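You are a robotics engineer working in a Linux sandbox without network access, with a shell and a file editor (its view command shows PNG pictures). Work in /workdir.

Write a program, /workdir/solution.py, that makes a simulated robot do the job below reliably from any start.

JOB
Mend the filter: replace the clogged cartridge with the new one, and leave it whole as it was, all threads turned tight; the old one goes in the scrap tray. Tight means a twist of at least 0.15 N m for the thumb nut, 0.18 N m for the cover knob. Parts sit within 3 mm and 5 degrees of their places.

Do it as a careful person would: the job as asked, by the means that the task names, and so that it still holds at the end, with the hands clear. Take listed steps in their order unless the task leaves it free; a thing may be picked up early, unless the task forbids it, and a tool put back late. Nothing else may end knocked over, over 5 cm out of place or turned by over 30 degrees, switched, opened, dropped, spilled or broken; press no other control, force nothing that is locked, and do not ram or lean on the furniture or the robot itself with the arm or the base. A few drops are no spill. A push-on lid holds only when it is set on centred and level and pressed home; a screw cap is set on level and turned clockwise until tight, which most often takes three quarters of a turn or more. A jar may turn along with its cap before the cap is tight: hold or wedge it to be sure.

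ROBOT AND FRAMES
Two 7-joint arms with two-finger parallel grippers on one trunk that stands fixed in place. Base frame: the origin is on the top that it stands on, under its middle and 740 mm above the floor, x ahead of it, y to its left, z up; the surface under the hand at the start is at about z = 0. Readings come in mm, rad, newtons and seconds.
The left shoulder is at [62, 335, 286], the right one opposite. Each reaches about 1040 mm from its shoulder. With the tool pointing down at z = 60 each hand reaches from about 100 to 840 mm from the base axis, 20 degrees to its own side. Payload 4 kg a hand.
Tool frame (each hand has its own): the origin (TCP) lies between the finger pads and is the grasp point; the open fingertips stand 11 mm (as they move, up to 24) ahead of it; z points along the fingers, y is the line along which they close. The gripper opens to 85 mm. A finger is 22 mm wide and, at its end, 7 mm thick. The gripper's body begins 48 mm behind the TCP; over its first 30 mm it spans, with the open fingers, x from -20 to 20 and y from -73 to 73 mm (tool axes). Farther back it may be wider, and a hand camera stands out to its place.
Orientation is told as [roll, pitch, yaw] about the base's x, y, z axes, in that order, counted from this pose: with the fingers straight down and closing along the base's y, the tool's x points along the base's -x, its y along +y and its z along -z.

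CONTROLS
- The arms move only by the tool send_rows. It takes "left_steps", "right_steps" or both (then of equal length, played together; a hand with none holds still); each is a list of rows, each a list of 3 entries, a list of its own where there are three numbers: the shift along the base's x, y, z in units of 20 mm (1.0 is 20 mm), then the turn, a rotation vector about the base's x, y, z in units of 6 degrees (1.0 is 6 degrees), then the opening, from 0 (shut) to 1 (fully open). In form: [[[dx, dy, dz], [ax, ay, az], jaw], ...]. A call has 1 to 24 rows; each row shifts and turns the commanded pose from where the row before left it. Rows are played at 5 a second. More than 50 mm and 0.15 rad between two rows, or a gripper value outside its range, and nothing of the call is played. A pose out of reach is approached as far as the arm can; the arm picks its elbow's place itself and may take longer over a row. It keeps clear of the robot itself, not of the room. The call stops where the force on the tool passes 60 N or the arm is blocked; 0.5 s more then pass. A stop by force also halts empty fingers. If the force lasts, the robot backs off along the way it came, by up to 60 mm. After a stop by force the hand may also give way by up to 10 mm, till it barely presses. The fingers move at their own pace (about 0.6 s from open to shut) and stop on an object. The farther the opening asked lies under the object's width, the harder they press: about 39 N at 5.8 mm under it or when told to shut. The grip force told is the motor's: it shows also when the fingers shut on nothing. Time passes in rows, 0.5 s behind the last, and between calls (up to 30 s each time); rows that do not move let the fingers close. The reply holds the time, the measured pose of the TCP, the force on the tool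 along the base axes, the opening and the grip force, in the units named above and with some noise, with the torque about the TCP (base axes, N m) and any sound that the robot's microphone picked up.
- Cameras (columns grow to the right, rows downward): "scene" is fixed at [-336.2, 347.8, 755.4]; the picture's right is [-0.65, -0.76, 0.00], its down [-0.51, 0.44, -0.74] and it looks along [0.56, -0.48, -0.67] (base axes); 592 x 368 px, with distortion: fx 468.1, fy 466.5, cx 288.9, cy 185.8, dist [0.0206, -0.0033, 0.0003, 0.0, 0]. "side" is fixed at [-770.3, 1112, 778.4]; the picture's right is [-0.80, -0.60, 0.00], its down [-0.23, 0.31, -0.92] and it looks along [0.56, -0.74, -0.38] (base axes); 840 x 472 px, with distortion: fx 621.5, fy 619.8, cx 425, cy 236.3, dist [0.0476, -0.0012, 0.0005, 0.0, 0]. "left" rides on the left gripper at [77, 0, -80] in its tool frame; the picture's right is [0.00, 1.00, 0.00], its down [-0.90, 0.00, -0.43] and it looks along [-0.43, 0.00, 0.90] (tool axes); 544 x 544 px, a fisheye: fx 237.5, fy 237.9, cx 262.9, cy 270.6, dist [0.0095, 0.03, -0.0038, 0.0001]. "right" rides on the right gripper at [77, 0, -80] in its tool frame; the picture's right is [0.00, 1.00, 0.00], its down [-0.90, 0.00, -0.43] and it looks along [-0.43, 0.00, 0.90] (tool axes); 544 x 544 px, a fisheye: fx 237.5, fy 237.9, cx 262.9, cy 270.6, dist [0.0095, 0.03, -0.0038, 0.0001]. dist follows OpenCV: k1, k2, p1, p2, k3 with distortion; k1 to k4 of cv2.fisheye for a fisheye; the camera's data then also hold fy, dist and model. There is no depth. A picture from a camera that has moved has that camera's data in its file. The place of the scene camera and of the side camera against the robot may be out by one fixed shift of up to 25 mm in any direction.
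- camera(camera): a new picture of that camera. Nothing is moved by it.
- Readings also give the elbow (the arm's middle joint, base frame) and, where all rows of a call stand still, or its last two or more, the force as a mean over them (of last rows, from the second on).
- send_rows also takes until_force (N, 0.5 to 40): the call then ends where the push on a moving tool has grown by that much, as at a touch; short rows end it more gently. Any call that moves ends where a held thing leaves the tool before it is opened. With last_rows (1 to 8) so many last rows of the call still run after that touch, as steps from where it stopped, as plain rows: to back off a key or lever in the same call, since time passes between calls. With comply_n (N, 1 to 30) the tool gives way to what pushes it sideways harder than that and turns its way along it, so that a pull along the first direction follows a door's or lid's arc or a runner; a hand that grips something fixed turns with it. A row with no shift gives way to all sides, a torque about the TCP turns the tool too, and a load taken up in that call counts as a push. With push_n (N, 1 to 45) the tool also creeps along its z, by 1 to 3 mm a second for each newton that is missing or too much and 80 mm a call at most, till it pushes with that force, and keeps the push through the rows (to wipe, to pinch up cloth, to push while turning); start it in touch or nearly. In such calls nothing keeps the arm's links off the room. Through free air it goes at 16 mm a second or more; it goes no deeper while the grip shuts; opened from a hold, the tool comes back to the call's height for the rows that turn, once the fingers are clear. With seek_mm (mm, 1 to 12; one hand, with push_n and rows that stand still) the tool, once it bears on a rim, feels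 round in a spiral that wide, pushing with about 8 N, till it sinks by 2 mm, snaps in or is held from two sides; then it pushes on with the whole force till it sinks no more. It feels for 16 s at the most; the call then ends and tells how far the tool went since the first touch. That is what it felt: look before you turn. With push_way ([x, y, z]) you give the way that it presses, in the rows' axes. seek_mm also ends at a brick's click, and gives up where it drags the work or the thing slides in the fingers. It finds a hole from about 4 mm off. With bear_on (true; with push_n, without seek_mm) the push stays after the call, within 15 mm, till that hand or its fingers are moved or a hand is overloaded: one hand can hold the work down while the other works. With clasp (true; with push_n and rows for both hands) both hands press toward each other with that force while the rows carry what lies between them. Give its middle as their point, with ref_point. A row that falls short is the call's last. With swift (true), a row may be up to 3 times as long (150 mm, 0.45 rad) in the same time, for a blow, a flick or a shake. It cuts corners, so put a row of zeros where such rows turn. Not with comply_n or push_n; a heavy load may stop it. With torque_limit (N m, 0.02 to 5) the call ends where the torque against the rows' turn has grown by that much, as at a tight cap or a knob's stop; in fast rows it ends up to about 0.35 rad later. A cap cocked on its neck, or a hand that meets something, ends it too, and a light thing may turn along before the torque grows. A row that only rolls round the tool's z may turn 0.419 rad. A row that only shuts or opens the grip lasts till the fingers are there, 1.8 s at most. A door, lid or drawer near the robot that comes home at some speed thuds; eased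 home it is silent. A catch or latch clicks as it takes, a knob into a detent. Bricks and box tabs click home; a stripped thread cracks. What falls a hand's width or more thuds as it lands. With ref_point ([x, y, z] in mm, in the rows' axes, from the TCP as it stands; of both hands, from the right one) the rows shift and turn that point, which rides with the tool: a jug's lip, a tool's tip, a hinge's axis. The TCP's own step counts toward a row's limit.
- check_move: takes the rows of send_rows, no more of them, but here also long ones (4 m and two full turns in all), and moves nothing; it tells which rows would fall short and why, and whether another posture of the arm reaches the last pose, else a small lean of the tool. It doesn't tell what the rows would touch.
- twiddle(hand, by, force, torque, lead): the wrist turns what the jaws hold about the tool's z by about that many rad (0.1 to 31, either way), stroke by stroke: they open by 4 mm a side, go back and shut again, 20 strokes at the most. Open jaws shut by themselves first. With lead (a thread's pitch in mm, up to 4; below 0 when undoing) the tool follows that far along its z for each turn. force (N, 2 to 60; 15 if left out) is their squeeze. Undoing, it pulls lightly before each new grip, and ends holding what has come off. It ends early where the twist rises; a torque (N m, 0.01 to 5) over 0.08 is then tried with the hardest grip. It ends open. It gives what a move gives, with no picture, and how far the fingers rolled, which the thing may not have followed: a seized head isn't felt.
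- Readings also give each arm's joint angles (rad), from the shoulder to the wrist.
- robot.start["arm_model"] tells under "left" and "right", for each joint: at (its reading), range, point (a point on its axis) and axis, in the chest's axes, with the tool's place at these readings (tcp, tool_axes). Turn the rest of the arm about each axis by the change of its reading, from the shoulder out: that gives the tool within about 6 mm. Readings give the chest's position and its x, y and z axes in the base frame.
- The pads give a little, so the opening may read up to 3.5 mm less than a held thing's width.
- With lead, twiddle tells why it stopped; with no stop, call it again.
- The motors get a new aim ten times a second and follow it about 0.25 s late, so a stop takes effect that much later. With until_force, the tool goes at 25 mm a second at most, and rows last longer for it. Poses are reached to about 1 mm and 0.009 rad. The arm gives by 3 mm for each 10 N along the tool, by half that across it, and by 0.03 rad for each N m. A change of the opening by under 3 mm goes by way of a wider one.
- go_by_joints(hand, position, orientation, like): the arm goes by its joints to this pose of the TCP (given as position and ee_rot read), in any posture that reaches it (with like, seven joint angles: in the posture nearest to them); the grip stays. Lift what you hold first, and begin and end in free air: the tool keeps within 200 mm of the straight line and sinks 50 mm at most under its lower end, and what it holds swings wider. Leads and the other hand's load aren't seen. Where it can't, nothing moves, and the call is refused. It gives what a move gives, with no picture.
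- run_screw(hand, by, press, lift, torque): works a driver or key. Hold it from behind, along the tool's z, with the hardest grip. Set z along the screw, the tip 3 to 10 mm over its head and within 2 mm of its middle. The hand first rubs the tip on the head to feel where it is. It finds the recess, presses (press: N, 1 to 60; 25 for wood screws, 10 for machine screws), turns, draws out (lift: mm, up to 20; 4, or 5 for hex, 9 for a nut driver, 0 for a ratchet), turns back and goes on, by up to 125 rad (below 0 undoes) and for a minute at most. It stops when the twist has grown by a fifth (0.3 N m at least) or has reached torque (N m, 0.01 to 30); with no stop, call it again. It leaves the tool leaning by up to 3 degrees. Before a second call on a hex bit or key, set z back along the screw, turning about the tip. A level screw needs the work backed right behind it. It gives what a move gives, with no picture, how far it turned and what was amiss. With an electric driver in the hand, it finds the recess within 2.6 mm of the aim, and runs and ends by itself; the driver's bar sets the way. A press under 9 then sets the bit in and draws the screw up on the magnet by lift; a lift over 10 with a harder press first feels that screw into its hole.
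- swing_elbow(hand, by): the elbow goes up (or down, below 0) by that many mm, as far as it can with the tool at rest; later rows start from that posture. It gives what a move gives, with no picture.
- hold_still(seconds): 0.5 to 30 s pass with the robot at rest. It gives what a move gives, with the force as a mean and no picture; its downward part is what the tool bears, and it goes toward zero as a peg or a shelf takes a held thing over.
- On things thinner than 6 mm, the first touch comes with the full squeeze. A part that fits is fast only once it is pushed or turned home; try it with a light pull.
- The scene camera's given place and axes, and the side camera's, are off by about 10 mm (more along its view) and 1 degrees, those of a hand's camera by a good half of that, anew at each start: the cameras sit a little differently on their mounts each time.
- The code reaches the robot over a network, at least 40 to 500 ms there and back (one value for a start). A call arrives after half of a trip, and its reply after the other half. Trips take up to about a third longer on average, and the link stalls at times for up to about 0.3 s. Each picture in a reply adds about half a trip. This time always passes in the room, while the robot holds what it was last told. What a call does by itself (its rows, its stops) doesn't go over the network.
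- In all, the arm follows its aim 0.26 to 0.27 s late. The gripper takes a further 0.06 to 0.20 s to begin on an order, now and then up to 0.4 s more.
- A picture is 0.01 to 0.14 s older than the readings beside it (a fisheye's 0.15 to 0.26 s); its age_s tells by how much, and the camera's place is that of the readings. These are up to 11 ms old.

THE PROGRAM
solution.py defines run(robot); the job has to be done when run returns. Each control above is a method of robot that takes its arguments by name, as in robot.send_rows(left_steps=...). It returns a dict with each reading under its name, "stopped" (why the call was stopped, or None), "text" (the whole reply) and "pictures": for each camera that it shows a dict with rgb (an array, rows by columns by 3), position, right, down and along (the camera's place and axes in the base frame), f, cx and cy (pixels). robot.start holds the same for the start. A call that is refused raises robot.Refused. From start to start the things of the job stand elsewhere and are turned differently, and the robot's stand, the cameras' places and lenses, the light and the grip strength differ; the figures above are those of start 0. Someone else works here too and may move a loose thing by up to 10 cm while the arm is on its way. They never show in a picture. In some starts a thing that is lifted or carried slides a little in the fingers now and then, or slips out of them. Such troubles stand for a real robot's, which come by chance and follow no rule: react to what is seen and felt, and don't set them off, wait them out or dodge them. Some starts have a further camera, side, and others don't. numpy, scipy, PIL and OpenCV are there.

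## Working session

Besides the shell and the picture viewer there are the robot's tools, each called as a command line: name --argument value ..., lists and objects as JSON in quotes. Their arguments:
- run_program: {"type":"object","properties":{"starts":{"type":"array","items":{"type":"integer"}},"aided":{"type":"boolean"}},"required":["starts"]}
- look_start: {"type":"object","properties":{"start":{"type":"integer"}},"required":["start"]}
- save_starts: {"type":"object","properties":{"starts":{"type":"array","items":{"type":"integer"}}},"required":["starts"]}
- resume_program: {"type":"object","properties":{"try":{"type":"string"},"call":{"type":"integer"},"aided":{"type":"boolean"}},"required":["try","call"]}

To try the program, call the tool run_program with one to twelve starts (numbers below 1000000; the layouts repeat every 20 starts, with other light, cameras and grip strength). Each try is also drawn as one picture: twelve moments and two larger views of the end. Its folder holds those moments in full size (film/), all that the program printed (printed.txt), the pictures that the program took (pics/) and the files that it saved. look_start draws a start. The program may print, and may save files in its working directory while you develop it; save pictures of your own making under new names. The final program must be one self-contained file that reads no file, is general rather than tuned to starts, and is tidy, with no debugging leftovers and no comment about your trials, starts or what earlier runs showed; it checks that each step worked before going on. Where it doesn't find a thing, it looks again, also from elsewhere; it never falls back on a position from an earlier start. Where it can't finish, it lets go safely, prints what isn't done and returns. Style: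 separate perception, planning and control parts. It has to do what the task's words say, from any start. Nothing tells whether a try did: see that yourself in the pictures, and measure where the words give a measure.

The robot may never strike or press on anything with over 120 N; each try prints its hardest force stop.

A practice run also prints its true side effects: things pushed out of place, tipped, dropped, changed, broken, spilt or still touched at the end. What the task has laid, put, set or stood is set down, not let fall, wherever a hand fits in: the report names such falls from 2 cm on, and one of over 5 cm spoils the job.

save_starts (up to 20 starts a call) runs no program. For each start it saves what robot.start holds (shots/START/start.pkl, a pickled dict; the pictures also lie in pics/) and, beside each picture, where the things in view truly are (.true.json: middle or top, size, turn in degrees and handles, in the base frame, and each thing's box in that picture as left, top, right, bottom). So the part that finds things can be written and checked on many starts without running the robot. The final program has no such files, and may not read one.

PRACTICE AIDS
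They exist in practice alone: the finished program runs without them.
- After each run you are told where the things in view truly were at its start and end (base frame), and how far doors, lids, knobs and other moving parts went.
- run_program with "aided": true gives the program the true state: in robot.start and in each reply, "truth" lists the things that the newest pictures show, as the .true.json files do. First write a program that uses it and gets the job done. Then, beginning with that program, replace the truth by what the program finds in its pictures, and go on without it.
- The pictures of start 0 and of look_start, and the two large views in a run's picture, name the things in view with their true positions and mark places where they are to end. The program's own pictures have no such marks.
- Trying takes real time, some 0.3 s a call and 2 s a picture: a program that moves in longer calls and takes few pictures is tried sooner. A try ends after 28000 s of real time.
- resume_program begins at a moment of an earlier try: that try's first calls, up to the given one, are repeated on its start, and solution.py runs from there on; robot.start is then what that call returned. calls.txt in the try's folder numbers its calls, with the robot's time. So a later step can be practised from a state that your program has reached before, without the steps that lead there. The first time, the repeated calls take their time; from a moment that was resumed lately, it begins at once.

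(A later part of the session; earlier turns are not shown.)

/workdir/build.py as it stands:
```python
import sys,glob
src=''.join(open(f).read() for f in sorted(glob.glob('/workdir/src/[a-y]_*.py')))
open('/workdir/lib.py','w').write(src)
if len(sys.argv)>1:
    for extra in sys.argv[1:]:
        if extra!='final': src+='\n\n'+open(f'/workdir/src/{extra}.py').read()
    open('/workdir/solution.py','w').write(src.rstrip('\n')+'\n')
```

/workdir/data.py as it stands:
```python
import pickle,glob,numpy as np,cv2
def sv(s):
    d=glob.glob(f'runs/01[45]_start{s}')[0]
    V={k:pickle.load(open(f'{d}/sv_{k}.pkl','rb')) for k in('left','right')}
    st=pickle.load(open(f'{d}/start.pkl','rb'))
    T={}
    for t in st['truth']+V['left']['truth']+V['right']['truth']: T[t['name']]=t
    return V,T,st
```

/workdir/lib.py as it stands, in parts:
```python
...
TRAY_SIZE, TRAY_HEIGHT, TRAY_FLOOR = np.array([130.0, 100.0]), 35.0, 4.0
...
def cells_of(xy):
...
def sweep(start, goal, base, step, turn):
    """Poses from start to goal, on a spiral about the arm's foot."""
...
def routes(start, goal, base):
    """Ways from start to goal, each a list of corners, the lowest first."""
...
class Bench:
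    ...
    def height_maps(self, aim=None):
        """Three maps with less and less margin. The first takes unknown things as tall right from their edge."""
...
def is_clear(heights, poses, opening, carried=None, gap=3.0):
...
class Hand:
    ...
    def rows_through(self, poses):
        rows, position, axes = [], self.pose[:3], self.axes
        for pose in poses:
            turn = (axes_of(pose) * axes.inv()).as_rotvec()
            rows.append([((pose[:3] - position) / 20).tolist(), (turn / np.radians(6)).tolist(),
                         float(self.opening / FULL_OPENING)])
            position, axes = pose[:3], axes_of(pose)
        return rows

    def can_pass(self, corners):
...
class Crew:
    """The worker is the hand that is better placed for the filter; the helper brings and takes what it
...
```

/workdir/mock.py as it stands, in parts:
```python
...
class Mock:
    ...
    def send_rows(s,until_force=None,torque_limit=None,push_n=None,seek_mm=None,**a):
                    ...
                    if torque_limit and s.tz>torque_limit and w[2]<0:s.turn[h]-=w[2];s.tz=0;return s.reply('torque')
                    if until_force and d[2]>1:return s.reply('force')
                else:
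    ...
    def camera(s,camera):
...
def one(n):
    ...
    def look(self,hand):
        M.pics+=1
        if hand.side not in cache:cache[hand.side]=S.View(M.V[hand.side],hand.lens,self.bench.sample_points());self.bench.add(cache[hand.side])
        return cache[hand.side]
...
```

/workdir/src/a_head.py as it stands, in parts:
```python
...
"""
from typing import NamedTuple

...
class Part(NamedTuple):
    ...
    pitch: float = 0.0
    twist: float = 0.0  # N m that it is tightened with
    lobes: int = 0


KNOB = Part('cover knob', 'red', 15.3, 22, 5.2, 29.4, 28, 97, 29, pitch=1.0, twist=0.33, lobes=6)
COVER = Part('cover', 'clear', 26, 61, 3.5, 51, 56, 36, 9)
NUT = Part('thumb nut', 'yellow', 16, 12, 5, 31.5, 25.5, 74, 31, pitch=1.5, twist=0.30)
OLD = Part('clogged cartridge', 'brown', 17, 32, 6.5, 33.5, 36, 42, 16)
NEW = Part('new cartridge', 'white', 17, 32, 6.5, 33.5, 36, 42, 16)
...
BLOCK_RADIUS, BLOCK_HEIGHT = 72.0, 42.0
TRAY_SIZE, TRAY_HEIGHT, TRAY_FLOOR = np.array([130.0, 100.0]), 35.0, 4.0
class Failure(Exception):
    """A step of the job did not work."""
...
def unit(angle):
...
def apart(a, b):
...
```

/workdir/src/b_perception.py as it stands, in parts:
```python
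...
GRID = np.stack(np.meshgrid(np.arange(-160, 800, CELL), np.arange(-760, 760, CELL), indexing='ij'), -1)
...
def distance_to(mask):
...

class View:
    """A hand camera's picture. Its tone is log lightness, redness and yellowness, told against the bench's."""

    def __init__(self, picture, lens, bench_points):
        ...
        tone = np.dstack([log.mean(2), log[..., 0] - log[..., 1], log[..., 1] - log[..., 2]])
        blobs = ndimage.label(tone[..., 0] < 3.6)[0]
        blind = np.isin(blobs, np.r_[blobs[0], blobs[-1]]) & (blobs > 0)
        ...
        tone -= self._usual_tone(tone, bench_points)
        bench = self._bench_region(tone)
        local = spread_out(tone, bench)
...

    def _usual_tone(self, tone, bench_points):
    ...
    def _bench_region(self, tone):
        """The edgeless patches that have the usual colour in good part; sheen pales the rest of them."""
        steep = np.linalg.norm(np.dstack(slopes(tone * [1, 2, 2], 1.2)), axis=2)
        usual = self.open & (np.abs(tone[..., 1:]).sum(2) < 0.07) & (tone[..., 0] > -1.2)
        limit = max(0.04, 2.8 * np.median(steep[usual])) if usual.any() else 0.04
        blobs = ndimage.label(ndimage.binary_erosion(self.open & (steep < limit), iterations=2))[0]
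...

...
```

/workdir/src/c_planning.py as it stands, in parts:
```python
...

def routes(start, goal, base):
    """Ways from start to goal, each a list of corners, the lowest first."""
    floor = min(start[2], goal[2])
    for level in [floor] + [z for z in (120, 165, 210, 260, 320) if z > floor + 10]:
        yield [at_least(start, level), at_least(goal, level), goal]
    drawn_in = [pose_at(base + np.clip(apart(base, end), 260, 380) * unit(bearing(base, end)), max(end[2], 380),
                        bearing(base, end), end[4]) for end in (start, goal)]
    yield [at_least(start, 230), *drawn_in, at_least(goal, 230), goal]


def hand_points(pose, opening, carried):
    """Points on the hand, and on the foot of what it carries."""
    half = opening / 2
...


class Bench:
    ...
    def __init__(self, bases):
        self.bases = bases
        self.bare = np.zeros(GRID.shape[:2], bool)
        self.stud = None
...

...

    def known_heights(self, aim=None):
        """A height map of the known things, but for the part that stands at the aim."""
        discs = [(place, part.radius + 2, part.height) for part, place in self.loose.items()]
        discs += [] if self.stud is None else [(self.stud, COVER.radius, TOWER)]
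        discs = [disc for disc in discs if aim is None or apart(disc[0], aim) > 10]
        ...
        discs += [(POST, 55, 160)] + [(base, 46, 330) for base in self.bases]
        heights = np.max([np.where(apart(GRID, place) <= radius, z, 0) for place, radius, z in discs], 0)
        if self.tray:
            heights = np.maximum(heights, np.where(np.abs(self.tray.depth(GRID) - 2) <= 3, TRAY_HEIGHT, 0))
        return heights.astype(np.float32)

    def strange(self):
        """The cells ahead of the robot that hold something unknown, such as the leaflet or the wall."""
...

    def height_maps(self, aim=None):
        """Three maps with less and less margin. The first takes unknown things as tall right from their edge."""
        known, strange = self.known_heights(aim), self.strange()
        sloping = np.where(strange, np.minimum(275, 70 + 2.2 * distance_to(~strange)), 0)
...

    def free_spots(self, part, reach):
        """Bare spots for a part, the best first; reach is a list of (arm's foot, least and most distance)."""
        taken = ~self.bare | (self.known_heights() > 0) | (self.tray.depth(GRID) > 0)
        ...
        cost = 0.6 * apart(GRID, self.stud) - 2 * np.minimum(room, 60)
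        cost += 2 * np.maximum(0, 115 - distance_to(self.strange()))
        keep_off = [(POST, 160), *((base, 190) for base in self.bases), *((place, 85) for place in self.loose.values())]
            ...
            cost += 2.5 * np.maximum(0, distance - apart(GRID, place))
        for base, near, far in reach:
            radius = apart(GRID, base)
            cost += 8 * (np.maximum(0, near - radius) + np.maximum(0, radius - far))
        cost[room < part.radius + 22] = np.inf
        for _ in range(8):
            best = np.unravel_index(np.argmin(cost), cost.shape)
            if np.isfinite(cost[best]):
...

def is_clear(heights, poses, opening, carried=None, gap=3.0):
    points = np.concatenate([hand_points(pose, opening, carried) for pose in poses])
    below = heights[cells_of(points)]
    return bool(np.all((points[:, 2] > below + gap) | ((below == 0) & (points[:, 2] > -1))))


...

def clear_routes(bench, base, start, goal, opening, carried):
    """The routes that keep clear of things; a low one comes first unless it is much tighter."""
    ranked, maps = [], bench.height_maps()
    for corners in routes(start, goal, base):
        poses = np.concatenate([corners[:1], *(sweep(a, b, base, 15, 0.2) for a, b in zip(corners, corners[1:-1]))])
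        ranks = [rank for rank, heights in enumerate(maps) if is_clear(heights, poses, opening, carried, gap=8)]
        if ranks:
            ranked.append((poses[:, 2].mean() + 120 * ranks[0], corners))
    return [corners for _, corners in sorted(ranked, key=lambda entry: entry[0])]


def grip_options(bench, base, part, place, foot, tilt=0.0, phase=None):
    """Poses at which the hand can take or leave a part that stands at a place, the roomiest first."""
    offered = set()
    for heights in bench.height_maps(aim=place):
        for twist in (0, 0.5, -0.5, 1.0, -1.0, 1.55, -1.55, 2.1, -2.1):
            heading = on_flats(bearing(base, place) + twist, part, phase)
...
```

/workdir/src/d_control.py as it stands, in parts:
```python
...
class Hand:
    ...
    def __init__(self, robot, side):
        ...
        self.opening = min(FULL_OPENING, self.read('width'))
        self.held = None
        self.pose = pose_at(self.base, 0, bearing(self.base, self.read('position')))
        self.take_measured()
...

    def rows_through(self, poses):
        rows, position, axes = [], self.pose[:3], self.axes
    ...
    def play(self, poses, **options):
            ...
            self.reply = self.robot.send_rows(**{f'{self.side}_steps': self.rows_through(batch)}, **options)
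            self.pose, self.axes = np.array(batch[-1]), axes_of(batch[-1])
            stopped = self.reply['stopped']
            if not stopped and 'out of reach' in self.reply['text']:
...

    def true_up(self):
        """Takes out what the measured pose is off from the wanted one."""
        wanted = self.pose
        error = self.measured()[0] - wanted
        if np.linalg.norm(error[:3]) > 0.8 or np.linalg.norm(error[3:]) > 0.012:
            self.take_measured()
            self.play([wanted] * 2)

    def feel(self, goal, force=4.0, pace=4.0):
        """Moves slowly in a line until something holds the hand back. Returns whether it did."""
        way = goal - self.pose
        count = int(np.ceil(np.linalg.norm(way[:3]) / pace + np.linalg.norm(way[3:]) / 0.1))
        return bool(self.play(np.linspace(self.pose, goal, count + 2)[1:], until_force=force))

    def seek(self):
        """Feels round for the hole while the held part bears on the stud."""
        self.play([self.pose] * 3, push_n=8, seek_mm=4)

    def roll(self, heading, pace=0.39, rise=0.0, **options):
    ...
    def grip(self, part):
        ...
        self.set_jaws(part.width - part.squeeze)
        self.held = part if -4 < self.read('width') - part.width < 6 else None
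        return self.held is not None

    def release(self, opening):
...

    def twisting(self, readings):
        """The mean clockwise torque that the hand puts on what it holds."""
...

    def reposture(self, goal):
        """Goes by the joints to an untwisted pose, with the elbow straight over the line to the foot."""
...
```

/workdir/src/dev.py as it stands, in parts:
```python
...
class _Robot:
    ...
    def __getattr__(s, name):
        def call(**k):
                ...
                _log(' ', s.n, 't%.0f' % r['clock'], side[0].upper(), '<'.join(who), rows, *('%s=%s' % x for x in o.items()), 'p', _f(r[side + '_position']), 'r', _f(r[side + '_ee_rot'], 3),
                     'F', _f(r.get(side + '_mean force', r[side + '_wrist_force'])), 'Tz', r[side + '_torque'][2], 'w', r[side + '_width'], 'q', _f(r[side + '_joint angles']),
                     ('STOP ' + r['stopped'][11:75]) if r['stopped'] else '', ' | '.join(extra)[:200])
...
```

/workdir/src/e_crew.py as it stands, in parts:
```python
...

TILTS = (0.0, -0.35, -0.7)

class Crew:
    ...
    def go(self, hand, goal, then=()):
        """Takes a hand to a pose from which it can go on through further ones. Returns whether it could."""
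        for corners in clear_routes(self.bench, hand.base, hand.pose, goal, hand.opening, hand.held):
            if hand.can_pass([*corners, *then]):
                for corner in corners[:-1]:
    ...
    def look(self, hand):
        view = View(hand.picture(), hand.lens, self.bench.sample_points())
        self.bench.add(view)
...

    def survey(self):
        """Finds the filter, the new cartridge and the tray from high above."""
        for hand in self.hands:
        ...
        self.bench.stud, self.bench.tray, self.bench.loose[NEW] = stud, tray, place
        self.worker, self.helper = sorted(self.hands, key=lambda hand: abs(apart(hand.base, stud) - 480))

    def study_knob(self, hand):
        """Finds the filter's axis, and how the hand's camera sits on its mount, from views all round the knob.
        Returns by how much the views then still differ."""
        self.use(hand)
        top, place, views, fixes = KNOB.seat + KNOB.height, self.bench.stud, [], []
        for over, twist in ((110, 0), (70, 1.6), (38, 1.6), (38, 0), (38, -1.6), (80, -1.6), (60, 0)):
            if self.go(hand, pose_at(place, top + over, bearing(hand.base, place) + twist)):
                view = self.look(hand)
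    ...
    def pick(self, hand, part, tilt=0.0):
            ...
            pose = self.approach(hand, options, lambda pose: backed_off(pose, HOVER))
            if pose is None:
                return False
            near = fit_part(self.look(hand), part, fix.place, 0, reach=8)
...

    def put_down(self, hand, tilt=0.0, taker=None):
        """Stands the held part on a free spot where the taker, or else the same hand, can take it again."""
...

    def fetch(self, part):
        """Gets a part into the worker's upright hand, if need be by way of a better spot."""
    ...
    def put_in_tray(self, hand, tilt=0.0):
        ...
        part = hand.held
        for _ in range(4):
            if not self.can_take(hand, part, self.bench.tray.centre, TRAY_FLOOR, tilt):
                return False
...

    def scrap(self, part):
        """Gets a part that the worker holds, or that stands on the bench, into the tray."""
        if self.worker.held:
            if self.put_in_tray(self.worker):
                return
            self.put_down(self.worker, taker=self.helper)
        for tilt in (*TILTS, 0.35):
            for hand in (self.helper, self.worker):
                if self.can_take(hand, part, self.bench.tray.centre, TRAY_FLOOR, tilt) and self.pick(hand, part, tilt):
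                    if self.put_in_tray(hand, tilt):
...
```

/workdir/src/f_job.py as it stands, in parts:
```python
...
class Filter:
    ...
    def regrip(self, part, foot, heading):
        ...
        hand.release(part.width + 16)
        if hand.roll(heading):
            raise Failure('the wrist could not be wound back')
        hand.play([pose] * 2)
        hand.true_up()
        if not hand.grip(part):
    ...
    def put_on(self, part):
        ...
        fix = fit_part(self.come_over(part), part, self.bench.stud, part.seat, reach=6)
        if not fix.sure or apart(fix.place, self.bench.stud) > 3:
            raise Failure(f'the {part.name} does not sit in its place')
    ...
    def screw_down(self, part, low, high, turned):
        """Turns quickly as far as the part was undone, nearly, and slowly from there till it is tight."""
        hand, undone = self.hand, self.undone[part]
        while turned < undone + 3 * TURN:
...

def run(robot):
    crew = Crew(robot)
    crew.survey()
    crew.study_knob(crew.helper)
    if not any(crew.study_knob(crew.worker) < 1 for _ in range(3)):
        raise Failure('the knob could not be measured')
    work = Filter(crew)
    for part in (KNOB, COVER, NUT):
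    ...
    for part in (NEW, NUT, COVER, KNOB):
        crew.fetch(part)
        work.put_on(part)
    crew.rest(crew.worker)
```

```bash
cd /workdir
python3 - <<'E'
def sub(p,*pairs):
    s=open(p).read()
    for a,b in pairs:
        if isinstance(a,tuple):
            i=s.index(a[0]);j=s.index(a[1],i) if a[1] else len(s);s=s[:i]+b+s[j:]
        else:
            assert s.count(a)==1,(a,s.count(a));s=s.replace(a,b)
    open(p,'w').write(s)
open('ed.py','w').write('''def sub(p,*pairs):
    p='/workdir/src/'+p;s=open(p).read()
    for a,b in pairs:
        if isinstance(a,tuple):
            i=s.index(a[0]);j=s.index(a[1],i) if a[1] else len(s);s=s[:i]+b+s[j:]
        else:
            assert s.count(a)==1,(a,s.count(a));s=s.replace(a,b)
    open(p,'w').write(s)
''')
from ed import sub
sub('a_head.py',("twist: float = 0.0  # N m that it is tightened with","twist: float = 0.0  # N m that count as tight"),("twist=0.33","twist=0.18"),("twist=0.30","twist=0.15"))
sub('b_perception.py',(("        blobs = ndimage.label(tone[..., 0] < 3.6)[0]","        bench = self._bench_region(tone)"),
'''        self.open = unmasked(tone[..., 0] < 3.6)
        tone -= self._usual_tone(tone, bench_points)
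        self.open &= unmasked(tone[..., 0] < -1.15)
'''),
("(tone[..., 0] > -1.2)\n        limit","(tone[..., 0] > -0.9)\n        limit"),
("class View:",'''def unmasked(dark):
    """All but the dark that reaches in from the top or bottom: the fisheye's surround and the fingers."""
    blobs = ndimage.label(dark)[0]
    return ~ndimage.binary_dilation(np.isin(blobs, np.r_[blobs[0], blobs[-1]]) & dark, iterations=4)


class View:'''))
sub('c_planning.py',
(("        self.bare = np.zeros(GRID.shape[:2], bool)","    def known_heights"),
'''        self.bare = self.strange = np.zeros(GRID.shape[:2], bool)
        self.stud = None
        self.tray = None
        self.loose = {}

    def chart(self, views):
        """Marks the bare cells, and those ahead of the robot with something unknown, like the leaflet or wall."""
        self.bare = np.any([(view.plan('bench', 0) > 0.9) & (apart(GRID, view.position) < 950) for view in views], 0)
        known = (self.known_heights() > 0) | (self.tray.depth(GRID) > -6)
        unknown = ~self.bare & (distance_to(known) > 6) & (GRID[..., 0] > 110)
        self.strange = distance_to(distance_to(~unknown) > 18) <= 20

    def sample_points(self, camera):
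        """Points that a camera at this place mostly sees as bare bench."""
        below = self.bare & (apart(GRID, camera) < max(camera[2], 150))
        ahead = (GRID[..., 0] > 60) & (GRID[..., 0] < 400) & (np.abs(GRID[..., 1]) < 350)
        return GRID[below if below.sum() > 500 else ahead][::3]

'''),
(("    def strange(self):","    def height_maps"),""),
("        heights = np.max([np.where(apart(GRID, place) <= radius, z, 0) for place, radius, z in discs], 0)\n        if self.tray:\n            heights = np.maximum(heights, np.where(np.abs(self.tray.depth(GRID) - 2) <= 3, TRAY_HEIGHT, 0))\n        return heights.astype(np.float32)",
 "        rim = np.where(np.abs(self.tray.depth(GRID) - 2) <= 3, TRAY_HEIGHT, 0)\n        return np.max([rim, *(np.where(apart(GRID, place) <= radius, z, 0) for place, radius, z in discs)], 0)"),
(("        discs += [] if self.stud is None else [(self.stud, COVER","        rim = np"),
'''        discs = [disc for disc in (*discs, (self.stud, COVER.radius, TOWER)) if aim is None or apart(disc[0], aim) > 10]
        discs += [(self.stud, BLOCK_RADIUS, BLOCK_HEIGHT), (POST, 55, 160), *((base, 46, 330) for base in self.bases)]
'''),
("self.known_heights(aim), self.strange()","self.known_heights(aim), self.strange"),
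("distance_to(self.strange())","distance_to(self.strange)"))
sub('d_control.py',
(("    def true_up(self):","    def seek("),'''    def true_up(self):
        """Takes out most of what the measured pose is off from the wanted one, if that is more than the joints' play."""
        wanted = self.pose
        error = self.measured()[0] - wanted
        if np.linalg.norm(error[:3]) > 1.4 or np.linalg.norm(error[3:]) > 0.018:
            self.assume(wanted + 0.7 * error)
            self.play([wanted] * 2)

    def feel(self, goal, force=4.0, pace=4.0):
        """Moves slowly in a line until something holds the hand back. Returns whether it did."""
        start, way = self.pose, goal - self.pose
        count = int(np.ceil(np.linalg.norm(way[:3]) / pace + np.linalg.norm(way[3:]) / 0.1))
        stopped = self.play(np.linspace(start, goal, count + 2)[1:], until_force=force)
        if stopped and 'as was asked' in stopped:
            self.assume(start + way * ((self.pose - start)[:3] @ way[:3]) / (way[:3] @ way[:3]))
        return bool(stopped)

'''),
("    def rows_through(","    def assume(self, pose):\n        self.pose, self.axes = np.array(pose), axes_of(pose)\n\n    def rows_through("),
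("            self.pose, self.axes = np.array(batch[-1]), axes_of(batch[-1])\n","            self.assume(batch[-1])\n"),
(("    def twisting(","    def reposture"),'''    def twist(self):
        """The clockwise torque that the hand puts on what it holds."""
        return float(self.read('torque')[2])

'''))
sub('e_crew.py',
(("        view = View(hand.picture()","    def survey"),'''        picture = hand.picture()
        return View(picture, hand.lens, self.bench.sample_points(picture['position']))

'''),
("        self.worker, self.helper = sorted(self.hands, key=lambda hand: abs(apart(hand.base, stud) - 480))\n",
'''        self.worker, self.helper = sorted(self.hands, key=lambda hand: abs(apart(hand.base, stud) - 480))
        self.bench.chart(views)
        self.study_knob(self.helper)
        if not any(self.study_knob(self.worker) < 1 for _ in range(3)):
            raise Failure('the knob could not be measured')
        self.bench.tray = find_tray(views) or tray
        self.bench.loose[NEW] = likely_places(views, lambda view: part_score(view, NEW), NEW.height)[0][1]
        self.bench.chart(views)
'''),
('''        """Finds the filter, the new cartridge and the tray from high above."""''','''        """Finds the filter, the new cartridge and the tray from high above, and then the filter exactly."""'''))
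sub('f_job.py',
(("        hand, undone = self.hand, self.undone[part]","def run(robot)"),'''        hand, undone, snug = self.hand, self.undone[part], False
        while turned < undone + 3 * TURN:
            start = on_flats(high, part, hand.pose[3])
            self.regrip(part, part.seat + part.pitch * max(0.0, undone - turned) / TURN, start)
            if snug and self.tighten(part):
                if turned < undone - TURN:
                    raise Failure(f'the {part.name} jams on its thread')
                return
            quick = min(undone - 0.4 * TURN - turned, hand.pose[3] - low)
            snug = quick > 0.4 and hand.roll(hand.pose[3] - quick, rise=-part.pitch * quick / TURN, torque_limit=0.2)
            if not snug and hand.pose[3] > low + 0.1:
                snug = hand.roll(low, pace=0.07, torque_limit=0.12) or hand.twist() > 0.12
            turned += start - hand.pose[3]
        raise Failure(f'the {part.name} does not get tight')

    def tighten(self, part):
        """Turns on in small steps till three readings show twice the twist that is asked for, or the fingers
        slide. Returns whether the part is tight."""
        twists = [0.0] * 3
        for step in range(30):
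            self.hand.roll(self.hand.pose[3] - 0.04)
            twists = sorted([*twists, self.hand.twist()])[1:]
            if twists[0] > 2 * part.twist or (step > 8 and twists[0] < 0.07):
                break
        return twists[0] > 1.3 * part.twist


'''),
('''    crew.study_knob(crew.helper)
    if not any(crew.study_knob(crew.worker) < 1 for _ in range(3)):
        raise Failure('the knob could not be measured')
''',''),
("        hand.play([pose] * 2)\n","" ),
("        if hand.roll(heading):\n","        if hand.roll(heading) or hand.play([pose] * 2):\n"),
("        if not fix.sure or apart(fix.place, self.bench.stud) > 3:","        if part.colour != 'clear' and not (fix.sure and apart(fix.place, self.bench.stud) < 3):"))
sub('dev.py',("'q', _f(r[side + '_joint angles']),","'q', _f(r[side + '_joint angles']) + ',' + _f(r[side + '_elbow'], 0),"))
E
grep -o "stopped in row.*" runs/00[89]_start0/printed.txt | cut -c1-300 | head -3
sed -i "s/self.bench.sample_points());self.bench.add(cache\[hand.side\])/self.bench.sample_points(M.V[hand.side]['position']))/; s/s.reply('force')/s.reply('force as was asked')/g" mock.py
python3 build.py dev; OMP_NUM_THREADS=1 python3 mock.py 26 27; OMP_NUM_THREADS=1 python3 t2.py
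```

```text
runs/008_start0/printed.txt:stopped in row 8 (left hand): the force on the tool changed by as much as was asked; the commanded pose now lies on the row's line, as far along as the tool got
runs/008_start0/printed.txt:stopped in row 7 (left hand): the force on the tool changed by as much as was asked; the commanded pose now lies on the row's line, as far along as the tool got
runs/008_start0/printed.txt:stopped in row 11 (left hand): the force on the tool changed by as much as was asked; the commanded pose now lies on the row's line, as far along as the tool got
26 FAIL the scrap tray is out of reach t=492 calls=270 pics=33 maxz=295 cpu=15 r:cover k@188,168 r:cover@136,100 r:thumb n@-24,160 r:clogged@220,100 r:clogged@64,135
27 ok t=848 calls=448 pics=49 maxz=284 cpu=20 r:cover k@224,40 r:cover@344,112 r:thumb n@100,132 r:clogged@362,274 r:new car@153,67
20 0.86(  8) 0.32(328) 0.07(310) | 0.82(  5) 0.24(369) 0.17(310) | (array([ 2., -5.]), 1) 1.0s
21 0.78(  4) 0.15(264) 0.07( 76) | 0.66(  4) 0.19(619) 0.18(429) | (array([ 4., -0.]), 0) 1.0s
22 0.76(  8) 0.27(275) 0.11(280) | 0.68(  5) 0.24(184) 0.16(355) | (array([6., 7.]), 0) 1.0s
23 0.81(  4) 0.23(313) 0.09(298) | 0.76(  6) 0.28(361) 0.17(328) | (array([ 1., -0.]), 0) 0.9s
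24 0.76( 12) 0.19(158) 0.05( 38) | 0.85(  7) 0.26(218) 0.19(446) | (array([-3.,  5.]), 0) 1.0s
25 0.86(  6) 0.34(329) 0.08(335) | 0.82(  3) 0.24(456) 0.17(389) | (array([2., 1.]), 0) 1.0s
26 0.79(  5) 0.09(248) 0.03(296) | 0.82(  8) 0.16(479) 0.15(640) | (array([-5., -3.]), 1) 0.9s
27 0.85(  3) 0.19(253) 0.09(300) | 0.67(  6) 0.16(308) 0.16(753) | (array([-7.,  7.]), 0) 0.9s
28 0.85(  3) 0.36(292) 0.09(260) | 0.74(  2) 0.20(389) 0.16(547) | (array([-2.,  8.]), 0) 0.9s
29 0.82( 11) 0.20(370) 0.06(327) | 0.86(  3) 0.17(360) 0.17(301) | (array([ 1., -9.]), -1) 1.0s
30 0.82(  7) 0.32(293) 0.06(268) | 0.87(  6) 0.21(239) 0.17( 83) | (array([10., -0.]), 2) 1.0s
31 0.74( 11) 0.24(326) 0.06(260) | 0.86( 11) 0.18(400) 0.17(280) | (array([ 5., -3.]), 0) 0.9s
32 0.84(  6) 0.27(309) 0.07(299) | 0.81(  7) 0.23(233) 0.16(193) | (array([1., 7.]), 1) 1.0s
33 0.78(  4) 0.15(213) 0.06(167) | 0.85(  5) 0.18(267) 0.16(156) | (array([-7., -4.]), 0) 0.8s
34 0.85(  9) 0.29(222) 0.07(176) | 0.86( 11) 0.20(197) 0.14(287) | (array([ 2., -2.]), 0) 0.9s
35 0.81( 12) 0.30(287) 0.08(272) | 0.84(  6) 0.23(360) 0.18(367) | (array([ -3., -21.]), 0) 0.9s
36 0.85( 10) 0.20(281) 0.05(242) | 0.86(  8) 0.18(141) 0.13(536) | (array([-5., -1.]), 1) 0.9s
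37 0.83( 12) 0.16(197) 0.05(173) | 0.83( 12) 0.19(414) 0.19(252) | (array([  1., -11.]), 0) 1.0s
38 0.60(  3) 0.38(214) 0.10( 53) | 0.62(  7) 0.19(212) 0.19(500) | (array([ -3., -13.]), 0) 0.9s
39 0.79(  4) 0.12(270) 0.12( 57) | 0.87(  4) 0.17(403) 0.17(343) | (array([ 3., -2.]), 1) 0.9s
```

```bash
cd /workdir && cat > dbg.py <<'E'
import sys,mock,lib as S,numpy as np
np.set_printoptions(precision=2,suppress=True,linewidth=200)
on=[False]
def tr(cls,name,switch=False):
    f=getattr(cls,name)
    def w(self,*a,**k):
        if switch:on[0]=True
        r=f(self,*a,**k)
        if on[0]:print(name,[getattr(x,'name',None) or getattr(x,'side',None) or x for x in a if not callable(x) and not hasattr(x,'__next__')],r)
        return r
    setattr(cls,name,w)
tr(S.Crew,sys.argv[2],True)
for n in('go','pick','can_take','put_in_tray','put_down'):tr(S.Crew,n)
print(mock.one(int(sys.argv[1])))
E
OMP_NUM_THREADS=1 python3 dbg.py 26 scrap | cut -c1-170 | head -40
```

```text
can_take ['right', 'clogged cartridge', array([509., 373.]), 4.0, 0.0] False
put_in_tray ['right'] False
go ['right', array([220.  , 100.  , 126.  ,   2.21,   0.  ])] True
put_down ['right'] None
can_take ['left', 'clogged cartridge', array([509., 373.]), 4.0, 0.0] True
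can_take ['left', 'clogged cartridge', array([220., 100.])] False
pick ['left', 'clogged cartridge', 0.0] False
can_take ['right', 'clogged cartridge', array([509., 373.]), 4.0, 0.0] False
can_take ['left', 'clogged cartridge', array([509., 373.]), 4.0, -0.35] True
can_take ['left', 'clogged cartridge', array([220., 100.])] False
pick ['left', 'clogged cartridge', -0.35] False
can_take ['right', 'clogged cartridge', array([509., 373.]), 4.0, -0.35] False
can_take ['left', 'clogged cartridge', array([509., 373.]), 4.0, -0.7] True
can_take ['left', 'clogged cartridge', array([220., 100.])] False
pick ['left', 'clogged cartridge', -0.7] False
can_take ['right', 'clogged cartridge', array([509., 373.]), 4.0, -0.7] False
can_take ['left', 'clogged cartridge', array([509., 373.]), 4.0, 0.35] True
can_take ['left', 'clogged cartridge', array([220., 100.])] False
pick ['left', 'clogged cartridge', 0.35] False
can_take ['right', 'clogged cartridge', array([509., 373.]), 4.0, 0.35] True
can_take ['right', 'clogged cartridge', array([220., 100.])] True
go ['right', array([220.  , 100.  , 152.  ,   1.21,   0.  ])] True
go ['right', array([194.1 , 109.03, 101.76,  -0.34,   0.35])] True
pick ['right', 'clogged cartridge', 0.35] True
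can_take ['right', 'clogged cartridge', array([509., 373.]), 4.0, 0.35] True
go ['right', array([415.26, 226.23, 190.  ,   1.  ,   0.  ])] True
go ['right', array([507.15, 370.11, 130.  ,   1.  ,   0.35])] False
put_in_tray ['right', 0.35] False
go ['right', array([ 61.64, 136.99, 126.  ,   2.07,   0.35])] True
put_down ['right', 0.35] None
26 FAIL the scrap tray is out of reach t=492 calls=270 pics=33 maxz=295 cpu=15 r:cover k@188,168 r:cover@136,100 r:thumb n@-24,160 r:clogged@220,100 r:clogged@64,135
```

```bash
cd /workdir && python3 - <<'E'
from ed import sub
sub('e_crew.py',
(("    def put_down(","            if pose is None:\n                continue"),'''    def put_down(self, hand, taker=None, tilt=0.0):
        """Stands the held part on a free spot where the taker, or else the same hand, can take it with this tilt."""
        part, taker = hand.held, taker or hand
        for spot in self.bench.free_spots(part, [(hand.base, hand.grip_tilt), (taker.base, tilt)]):
            if not self.can_take(taker, part, spot, tilt=tilt):
                continue
            pose = self.approach(hand, grip_options(self.bench, hand.base, part, spot, 0, hand.grip_tilt),
                                 lambda pose: raised(pose, 90))
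'''),
(("    def fetch(","        for _ in range(4):\n            if not self.can_take(hand, part, self.bench.tray.centre"),'''    def fetch(self, part, hand, tilt=0.0):
        """Gets a part into a hand with this tilt, if need be by way of a better spot. Returns whether it did."""
        for _ in range(3):
            for holder in self.hands:
                if holder.held and holder is hand and abs(hand.grip_tilt - tilt) < 0.05:
                    return True
                if holder.held:
                    self.put_down(holder, hand, tilt)
            if self.pick(hand, part, tilt):
                return True
            ways = [(other, lean) for lean in TILTS for other in self.hands if (other, lean) != (hand, tilt)]
            if not any(self.pick(other, part, lean) for other, lean in ways):
                break
        return False

    def put_in_tray(self, hand):
        """Stands the held part in the middle of the tray. Returns False if this hand can't get there so."""
        part, tilt = hand.held, hand.grip_tilt
'''),
(("    def scrap(",None),'''    def scrap(self, part):
        """Gets a part that a hand holds, or that stands on the bench, into the tray."""
        for tilt in TILTS:
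            for hand in (self.worker, self.helper):
                if (self.can_take(hand, part, self.bench.tray.centre, TRAY_FLOOR, tilt)
                        and self.fetch(part, hand, tilt) and self.put_in_tray(hand)):
                    return
        raise Failure('the scrap tray is out of reach')
'''),
("TILTS = (0.0, -0.35, -0.7)","TILTS = (0.0, -0.35, -0.7, 0.35)"))
sub('c_planning.py',
('''    def free_spots(self, part, reach):
        """Bare spots for a part, the best first; reach is a list of (arm's foot, least and most distance)."""''','''    def free_spots(self, part, users):
        """Bare spots for a part, the best first; users is a list of (arm's foot, tilt of its hand)."""'''),
('''        for base, near, far in reach:
            radius = apart(GRID, base)
            cost += 8 * (np.maximum(0, near - radius) + np.maximum(0, radius - far))
''','''        for base, tilt in users:
            cost += 8 * np.maximum(0, np.abs(apart(GRID, base) - 200 * tilt - 440) - 160)
'''),
("        for _ in range(8):\n            best","        for _ in range(20):\n            best"),
("2.1, -2.1):","2.1, -2.1, 2.6, -2.6):"))
sub('d_control.py',("        self.held = None\n        self.pose =","        self.held, self.grip_tilt = None, 0.0\n        self.pose ="),
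("        self.held = part if -4 < self.read('width') - part.width < 6 else None\n","        self.held = part if -4 < self.read('width') - part.width < 6 else None\n        self.grip_tilt = self.pose[4]\n"))
sub('f_job.py',("        crew.fetch(part)\n","        if not crew.fetch(part, crew.worker):\n            raise Failure(f'the {part.name} is out of reach')\n"))
E
sed -i 's/B.free_spots(p,.*));spots/B.free_spots(p,[(w,0)]+([(h,0)] if p is OLD else [])));spots/' t7.py
python3 build.py dev; OMP_NUM_THREADS=1 timeout 570 python3 mock.py $(seq 20 39)
```

```text
20 ok t=844 calls=448 pics=49 maxz=154 cpu=23 l:cover k@320,-72 l:cover@248,-188 l:thumb n@248,48 l:clogged@160,44 r:clogged@134,161
21 ok t=867 calls=469 pics=49 maxz=174 cpu=23 r:cover k@188,168 r:cover@184,84 r:thumb n@108,140 r:clogged@260,124 l:clogged@373,387
22 ok t=849 calls=459 pics=49 maxz=344 cpu=23 r:cover k@112,128 r:cover@368,140 r:thumb n@240,0 r:clogged@160,28 r:clogged@281,384
23 ok t=824 calls=430 pics=45 maxz=154 cpu=19 l:cover k@264,-92 l:cover@352,-152 l:thumb n@176,-120 l:clogged@137,-2
24 ok t=866 calls=461 pics=49 maxz=284 cpu=20 r:cover k@196,156 r:cover@204,68 r:thumb n@124,108 r:clogged@228,-16 l:clogged@391,473
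25 ok t=808 calls=426 pics=45 maxz=154 cpu=19 l:cover k@188,60 l:cover@320,-72 l:thumb n@200,-200 l:clogged@261,150
26 ok t=912 calls=480 pics=49 maxz=295 cpu=23 r:cover k@188,168 r:cover@136,100 r:thumb n@-24,160 r:clogged@220,100 l:clogged@509,373
27 ok t=853 calls=448 pics=49 maxz=284 cpu=21 r:cover k@224,40 r:cover@344,112 r:thumb n@100,132 r:clogged@362,274 r:new car@153,67
28 ok t=845 calls=450 pics=49 maxz=174 cpu=21 r:cover k@320,28 r:cover@248,-88 r:thumb n@152,156 r:clogged@251,268 l:new car@269,139
29 ok t=847 calls=451 pics=49 maxz=154 cpu=19 r:cover k@160,0 r:cover@232,44 r:thumb n@-24,160 r:clogged@210,371 l:new car@236,-44
30 ok t=799 calls=423 pics=45 maxz=154 cpu=18 r:cover k@188,-48 r:cover@280,-12 r:thumb n@268,192 r:clogged@192,317
31 ok t=854 calls=453 pics=49 maxz=154 cpu=22 r:cover k@312,112 r:cover@152,164 r:thumb n@256,44 r:clogged@164,68 l:clogged@444,461
32 ok t=802 calls=427 pics=45 maxz=154 cpu=19 l:cover k@320,-156 l:cover@248,-52 l:thumb n@152,-52 l:clogged@188,78
33 ok t=875 calls=469 pics=49 maxz=284 cpu=20 r:cover k@204,148 r:cover@116,148 r:thumb n@156,72 r:clogged@148,-64 l:clogged@336,453
34 ok t=857 calls=454 pics=49 maxz=154 cpu=19 r:cover k@216,-48 r:cover@128,148 r:thumb n@204,204 r:clogged@296,310 l:new car@304,192
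35 ok t=884 calls=466 pics=53 maxz=185 cpu=21 r:cover k@296,112 r:cover@196,156 r:thumb n@372,156 r:clogged@220,72 l:clogged@379,433 r:new car@219,71
36 ok t=813 calls=431 pics=45 maxz=154 cpu=18 l:cover k@184,-88 l:cover@128,-152 l:thumb n@40,-152 l:clogged@151,50
37 ok t=878 calls=470 pics=49 maxz=284 cpu=18 r:cover k@192,160 r:cover@140,92 r:thumb n@108,172 r:clogged@148,-60 l:clogged@412,478
38 ok t=842 calls=447 pics=49 maxz=154 cpu=20 l:cover k@268,-176 l:cover@268,36 l:thumb n@80,-140 l:clogged@152,48 r:clogged@197,160
39 ok t=849 calls=455 pics=49 maxz=174 cpu=21 r:cover k@188,168 r:cover@160,88 r:thumb n@96,144 r:clogged@320,132 l:clogged@418,328
```

```bash
cd /workdir && cat > dbg2.py <<'E'
import sys,mock,lib as S,numpy as np
np.set_printoptions(precision=1,suppress=True,linewidth=200)
f=S.Crew.go
def go(self,hand,goal,then=()):
    start=hand.pose;zs=[];mv=hand.move
    hand.move=lambda g,pause=0:(zs.append(g[2]),mv(g,pause))
    r=f(self,hand,goal,then);del hand.move
    if hand.held and zs and max(zs)>max(start[2],goal[2],215):
        maps=self.bench.height_maps();out=[]
        for c in S.routes(start,goal,hand.base):
            poses=np.concatenate([c[:1],*(S.sweep(a,b,hand.base,15,.2) for a,b in zip(c,c[1:-1]))])
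            out.append('%d:%s'%(poses[:,2].max(),''.join('ny'[S.is_clear(h,poses,hand.opening,hand.held,8)] for h in maps)))
        print(sys.argv[1],hand.side,hand.held.name,start,goal,max(zs),out)
    return r
S.Crew.go=go
mock.one(int(sys.argv[1]))
E
for s in 22 24 26 27 33 37; do OMP_NUM_THREADS=1 python3 dbg2.py $s; done
```

```text
22 right clogged cartridge [259.  299.3 190.    1.3   0. ] [284.4 385.7 130.    3.9  -0.3] 380.0 ['190:yyy', '190:yyy', '210:yyy', '260:yyy', '320:yyy', '380:yyy']
24 left clogged cartridge [228.  -16.   76.   -1.1   0. ] [326.7 445.2 190.    0.4   0. ] 320.0 ['190:nnn', '190:nnn', '190:nnn', '210:nyy', '260:nyy', '320:yyy', '380:yyy']
26 right thumb nut [297.  240.  160.5   1.2   0. ] [-24.  160.  115.5   1.7   0. ] 320.0 ['160:nnn', '165:nnn', '210:nnn', '260:nnn', '320:yyy', '380:yyy']
26 left clogged cartridge [220.  100.   76.   -3.6   0. ] [439.3 366.3 190.    0.1   0. ] 320.0 ['190:nnn', '190:nnn', '190:nnn', '210:nyy', '260:nyy', '320:yyy', '380:nyy']
26 right thumb nut [-24.  160.   65.5   1.7   0. ] [297.  240.  160.5   1.2   0. ] 320.0 ['160:nnn', '160:nnn', '165:nnn', '210:nnn', '260:nnn', '320:yyy', '380:yyy']
27 right new cartridge [ -6.8 265.   76.    3.8  -0.3] [151.2  65.2 126.    0.4  -0.3] 320.0 ['126:nnn', '126:nnn', '165:nnn', '210:nnn', '260:nnn', '320:yyy', '380:nyy']
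33 left clogged cartridge [148.  -64.   76.   -1.4   0. ] [306.6 439.9 190.    0.4   0. ] 320.0 ['190:nnn', '190:nnn', '190:nnn', '210:nyy', '260:nyy', '320:yyy', '380:yyy']
37 right clogged cartridge [297.  240.  171.    1.2   0. ] [148.  -60.  126.    1.3   0. ] 260.0 ['171:nnn', '171:nyy', '210:nyy', '260:yyy', '320:yyy', '380:yyy']
37 left clogged cartridge [148.  -60.   76.   -1.3   0. ] [347.5 450.9 190.    0.4   0. ] 320.0 ['190:nnn', '190:nnn', '190:nnn', '210:nnn', '260:nyy', '320:yyy', '380:yyy']
37 right new cartridge [ 37.  140.   76.    1.6   0. ] [297.  240.  171.    1.2   0. ] 320.0 ['171:nnn', '171:nnn', '171:nny', '210:nny', '260:nny', '320:yyy', '380:yyy']
```

```bash
cd /workdir && python3 - <<'E'
from ed import sub
sub('c_planning.py',
(("def routes(","def hand_points"),'''def routes(start, goal, base):
    """Ways from start to goal, each a list of corners: straight on, or along an arc about the arm's foot."""
    floor = min(start[2], goal[2])
    for level in [floor] + [z for z in (120, 165, 210, 260, 320, 380) if z > floor + 10]:
        ends = [at_least(end, min(level, 230)) for end in (start, goal)]
        yield [at_least(start, level), at_least(goal, level), goal]
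        for radius in (250, 320, 400, 480):
            arc = [np.r_[base + radius * unit(bearing(base, end)), max(end[2], level), end[3:]] for end in ends]
            yield [ends[0], *arc, ends[1], goal]


'''),
(("def clear_routes(","def grip_options"),'''def clear_routes(bench, base, start, goal, opening, carried):
    """The routes that keep clear of things: low, short and roomy ones first."""
    maps, ranked, offered = bench.height_maps(), [], set()
    for corners in routes(start, goal, base):
        poses = np.concatenate([corners[:1], *(sweep(a, b, base, 20, 0.2) for a, b in zip(corners, corners[1:-1]))])
        cost = poses[:, 2].max() + 0.15 * apart(poses[1:], poses[:-1]).sum() + 10 * len(corners)
        ranked += [(cost + penalty, heights, corners, poses) for heights, penalty in zip(maps, (0, 70, 200))]
    for _, heights, corners, poses in sorted(ranked, key=lambda entry: entry[0]):
        key = np.round(corners).tobytes()
        if key not in offered and is_clear(heights, poses, opening, carried, gap=8):
            offered.add(key)
            yield corners


'''),
('''    points = np.concatenate([hand_points(pose, opening, carried) for pose in poses])
    below = heights[cells_of(points)]
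    return bool(np.all((points[:, 2] > below + gap) | ((below == 0) & (points[:, 2] > -1))))
''','''    for pose in poses:
        points = hand_points(pose, opening, carried)
        below = heights[cells_of(points)]
        if np.any(points[:, 2] < np.where(below > 0, below + gap, -1)):
            return False
    return True
'''),
("        cost += 2 * np.maximum(0, 115 - distance_to(self.strange))\n","        cost += 2 * np.maximum(0, 115 - distance_to(self.strange)) + 1.5 * np.maximum(0, 80 - GRID[..., 0])\n"))
sub('e_crew.py',("        for corners in clear_routes(self.bench, hand.base, hand.pose, goal, hand.opening, hand.held):\n",
"        for corners in islice(clear_routes(self.bench, hand.base, hand.pose, goal, hand.opening, hand.held), 6):\n"))
sub('a_head.py',("from typing import","from itertools import islice\nfrom typing import"))
E
python3 build.py dev; OMP_NUM_THREADS=1 timeout 570 python3 mock.py $(seq 20 39)
```

```text
20 ok t=859 calls=457 pics=49 maxz=154 cpu=16 l:cover k@320,-72 l:cover@248,-188 l:thumb n@248,48 l:clogged@160,44 r:clogged@134,161
21 ok t=870 calls=470 pics=49 maxz=174 cpu=17 r:cover k@188,168 r:cover@184,84 r:thumb n@108,140 r:clogged@260,124 l:clogged@373,387
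22 ok t=858 calls=465 pics=49 maxz=174 cpu=18 r:cover k@112,128 r:cover@368,140 r:thumb n@240,0 r:clogged@160,28 r:clogged@281,384
23 ok t=832 calls=436 pics=45 maxz=154 cpu=16 l:cover k@264,-92 l:cover@352,-152 l:thumb n@176,-120 l:clogged@137,-2
24 ok t=871 calls=465 pics=49 maxz=174 cpu=15 r:cover k@196,156 r:cover@204,68 r:thumb n@124,108 r:clogged@228,-16 l:clogged@391,473
25 ok t=817 calls=432 pics=45 maxz=154 cpu=15 l:cover k@188,60 l:cover@320,-72 l:thumb n@200,-200 l:clogged@261,150
26 ok t=905 calls=475 pics=49 maxz=185 cpu=18 r:cover k@188,168 r:cover@136,100 r:thumb n@188,252 r:clogged@220,100 l:clogged@509,373
27 ok t=861 calls=458 pics=49 maxz=174 cpu=23 r:cover k@224,40 r:cover@344,112 r:thumb n@100,132 r:clogged@362,274 r:new car@153,67
28 ok t=857 calls=457 pics=49 maxz=174 cpu=17 r:cover k@320,28 r:cover@248,-88 r:thumb n@152,156 r:clogged@251,268 l:new car@269,139
29 ok t=852 calls=459 pics=49 maxz=154 cpu=17 r:cover k@160,0 r:cover@232,44 r:thumb n@220,232 r:clogged@210,371 l:new car@236,-44
30 ok t=806 calls=428 pics=45 maxz=154 cpu=15 r:cover k@188,-48 r:cover@280,-12 r:thumb n@268,192 r:clogged@192,317
31 ok t=861 calls=456 pics=49 maxz=154 cpu=15 r:cover k@312,112 r:cover@152,164 r:thumb n@256,44 r:clogged@164,68 l:clogged@444,461
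32 ok t=808 calls=430 pics=45 maxz=154 cpu=13 l:cover k@320,-156 l:cover@248,-52 l:thumb n@152,-52 l:clogged@188,78
33 ok t=876 calls=468 pics=49 maxz=174 cpu=16 r:cover k@204,148 r:cover@116,148 r:thumb n@156,72 r:clogged@148,-64 l:clogged@336,453
34 ok t=867 calls=462 pics=49 maxz=154 cpu=16 r:cover k@216,-48 r:cover@128,148 r:thumb n@204,204 r:clogged@296,310 l:new car@304,192
35 ok t=890 calls=469 pics=53 maxz=185 cpu=15 r:cover k@296,112 r:cover@196,156 r:thumb n@372,156 r:clogged@220,72 l:clogged@379,433 r:new car@219,71
36 ok t=814 calls=430 pics=45 maxz=185 cpu=15 l:cover k@184,-88 l:cover@128,-152 l:thumb n@268,-72 l:clogged@151,50
37 ok t=880 calls=473 pics=49 maxz=185 cpu=16 r:cover k@192,160 r:cover@140,92 r:thumb n@108,172 r:clogged@148,-60 l:clogged@412,478
38 ok t=858 calls=457 pics=49 maxz=154 cpu=16 l:cover k@268,-176 l:cover@268,36 l:thumb n@80,-140 l:clogged@152,48 r:clogged@197,160
39 ok t=853 calls=455 pics=49 maxz=174 cpu=15 r:cover k@188,168 r:cover@160,88 r:thumb n@96,144 r:clogged@320,132 l:clogged@418,328
```

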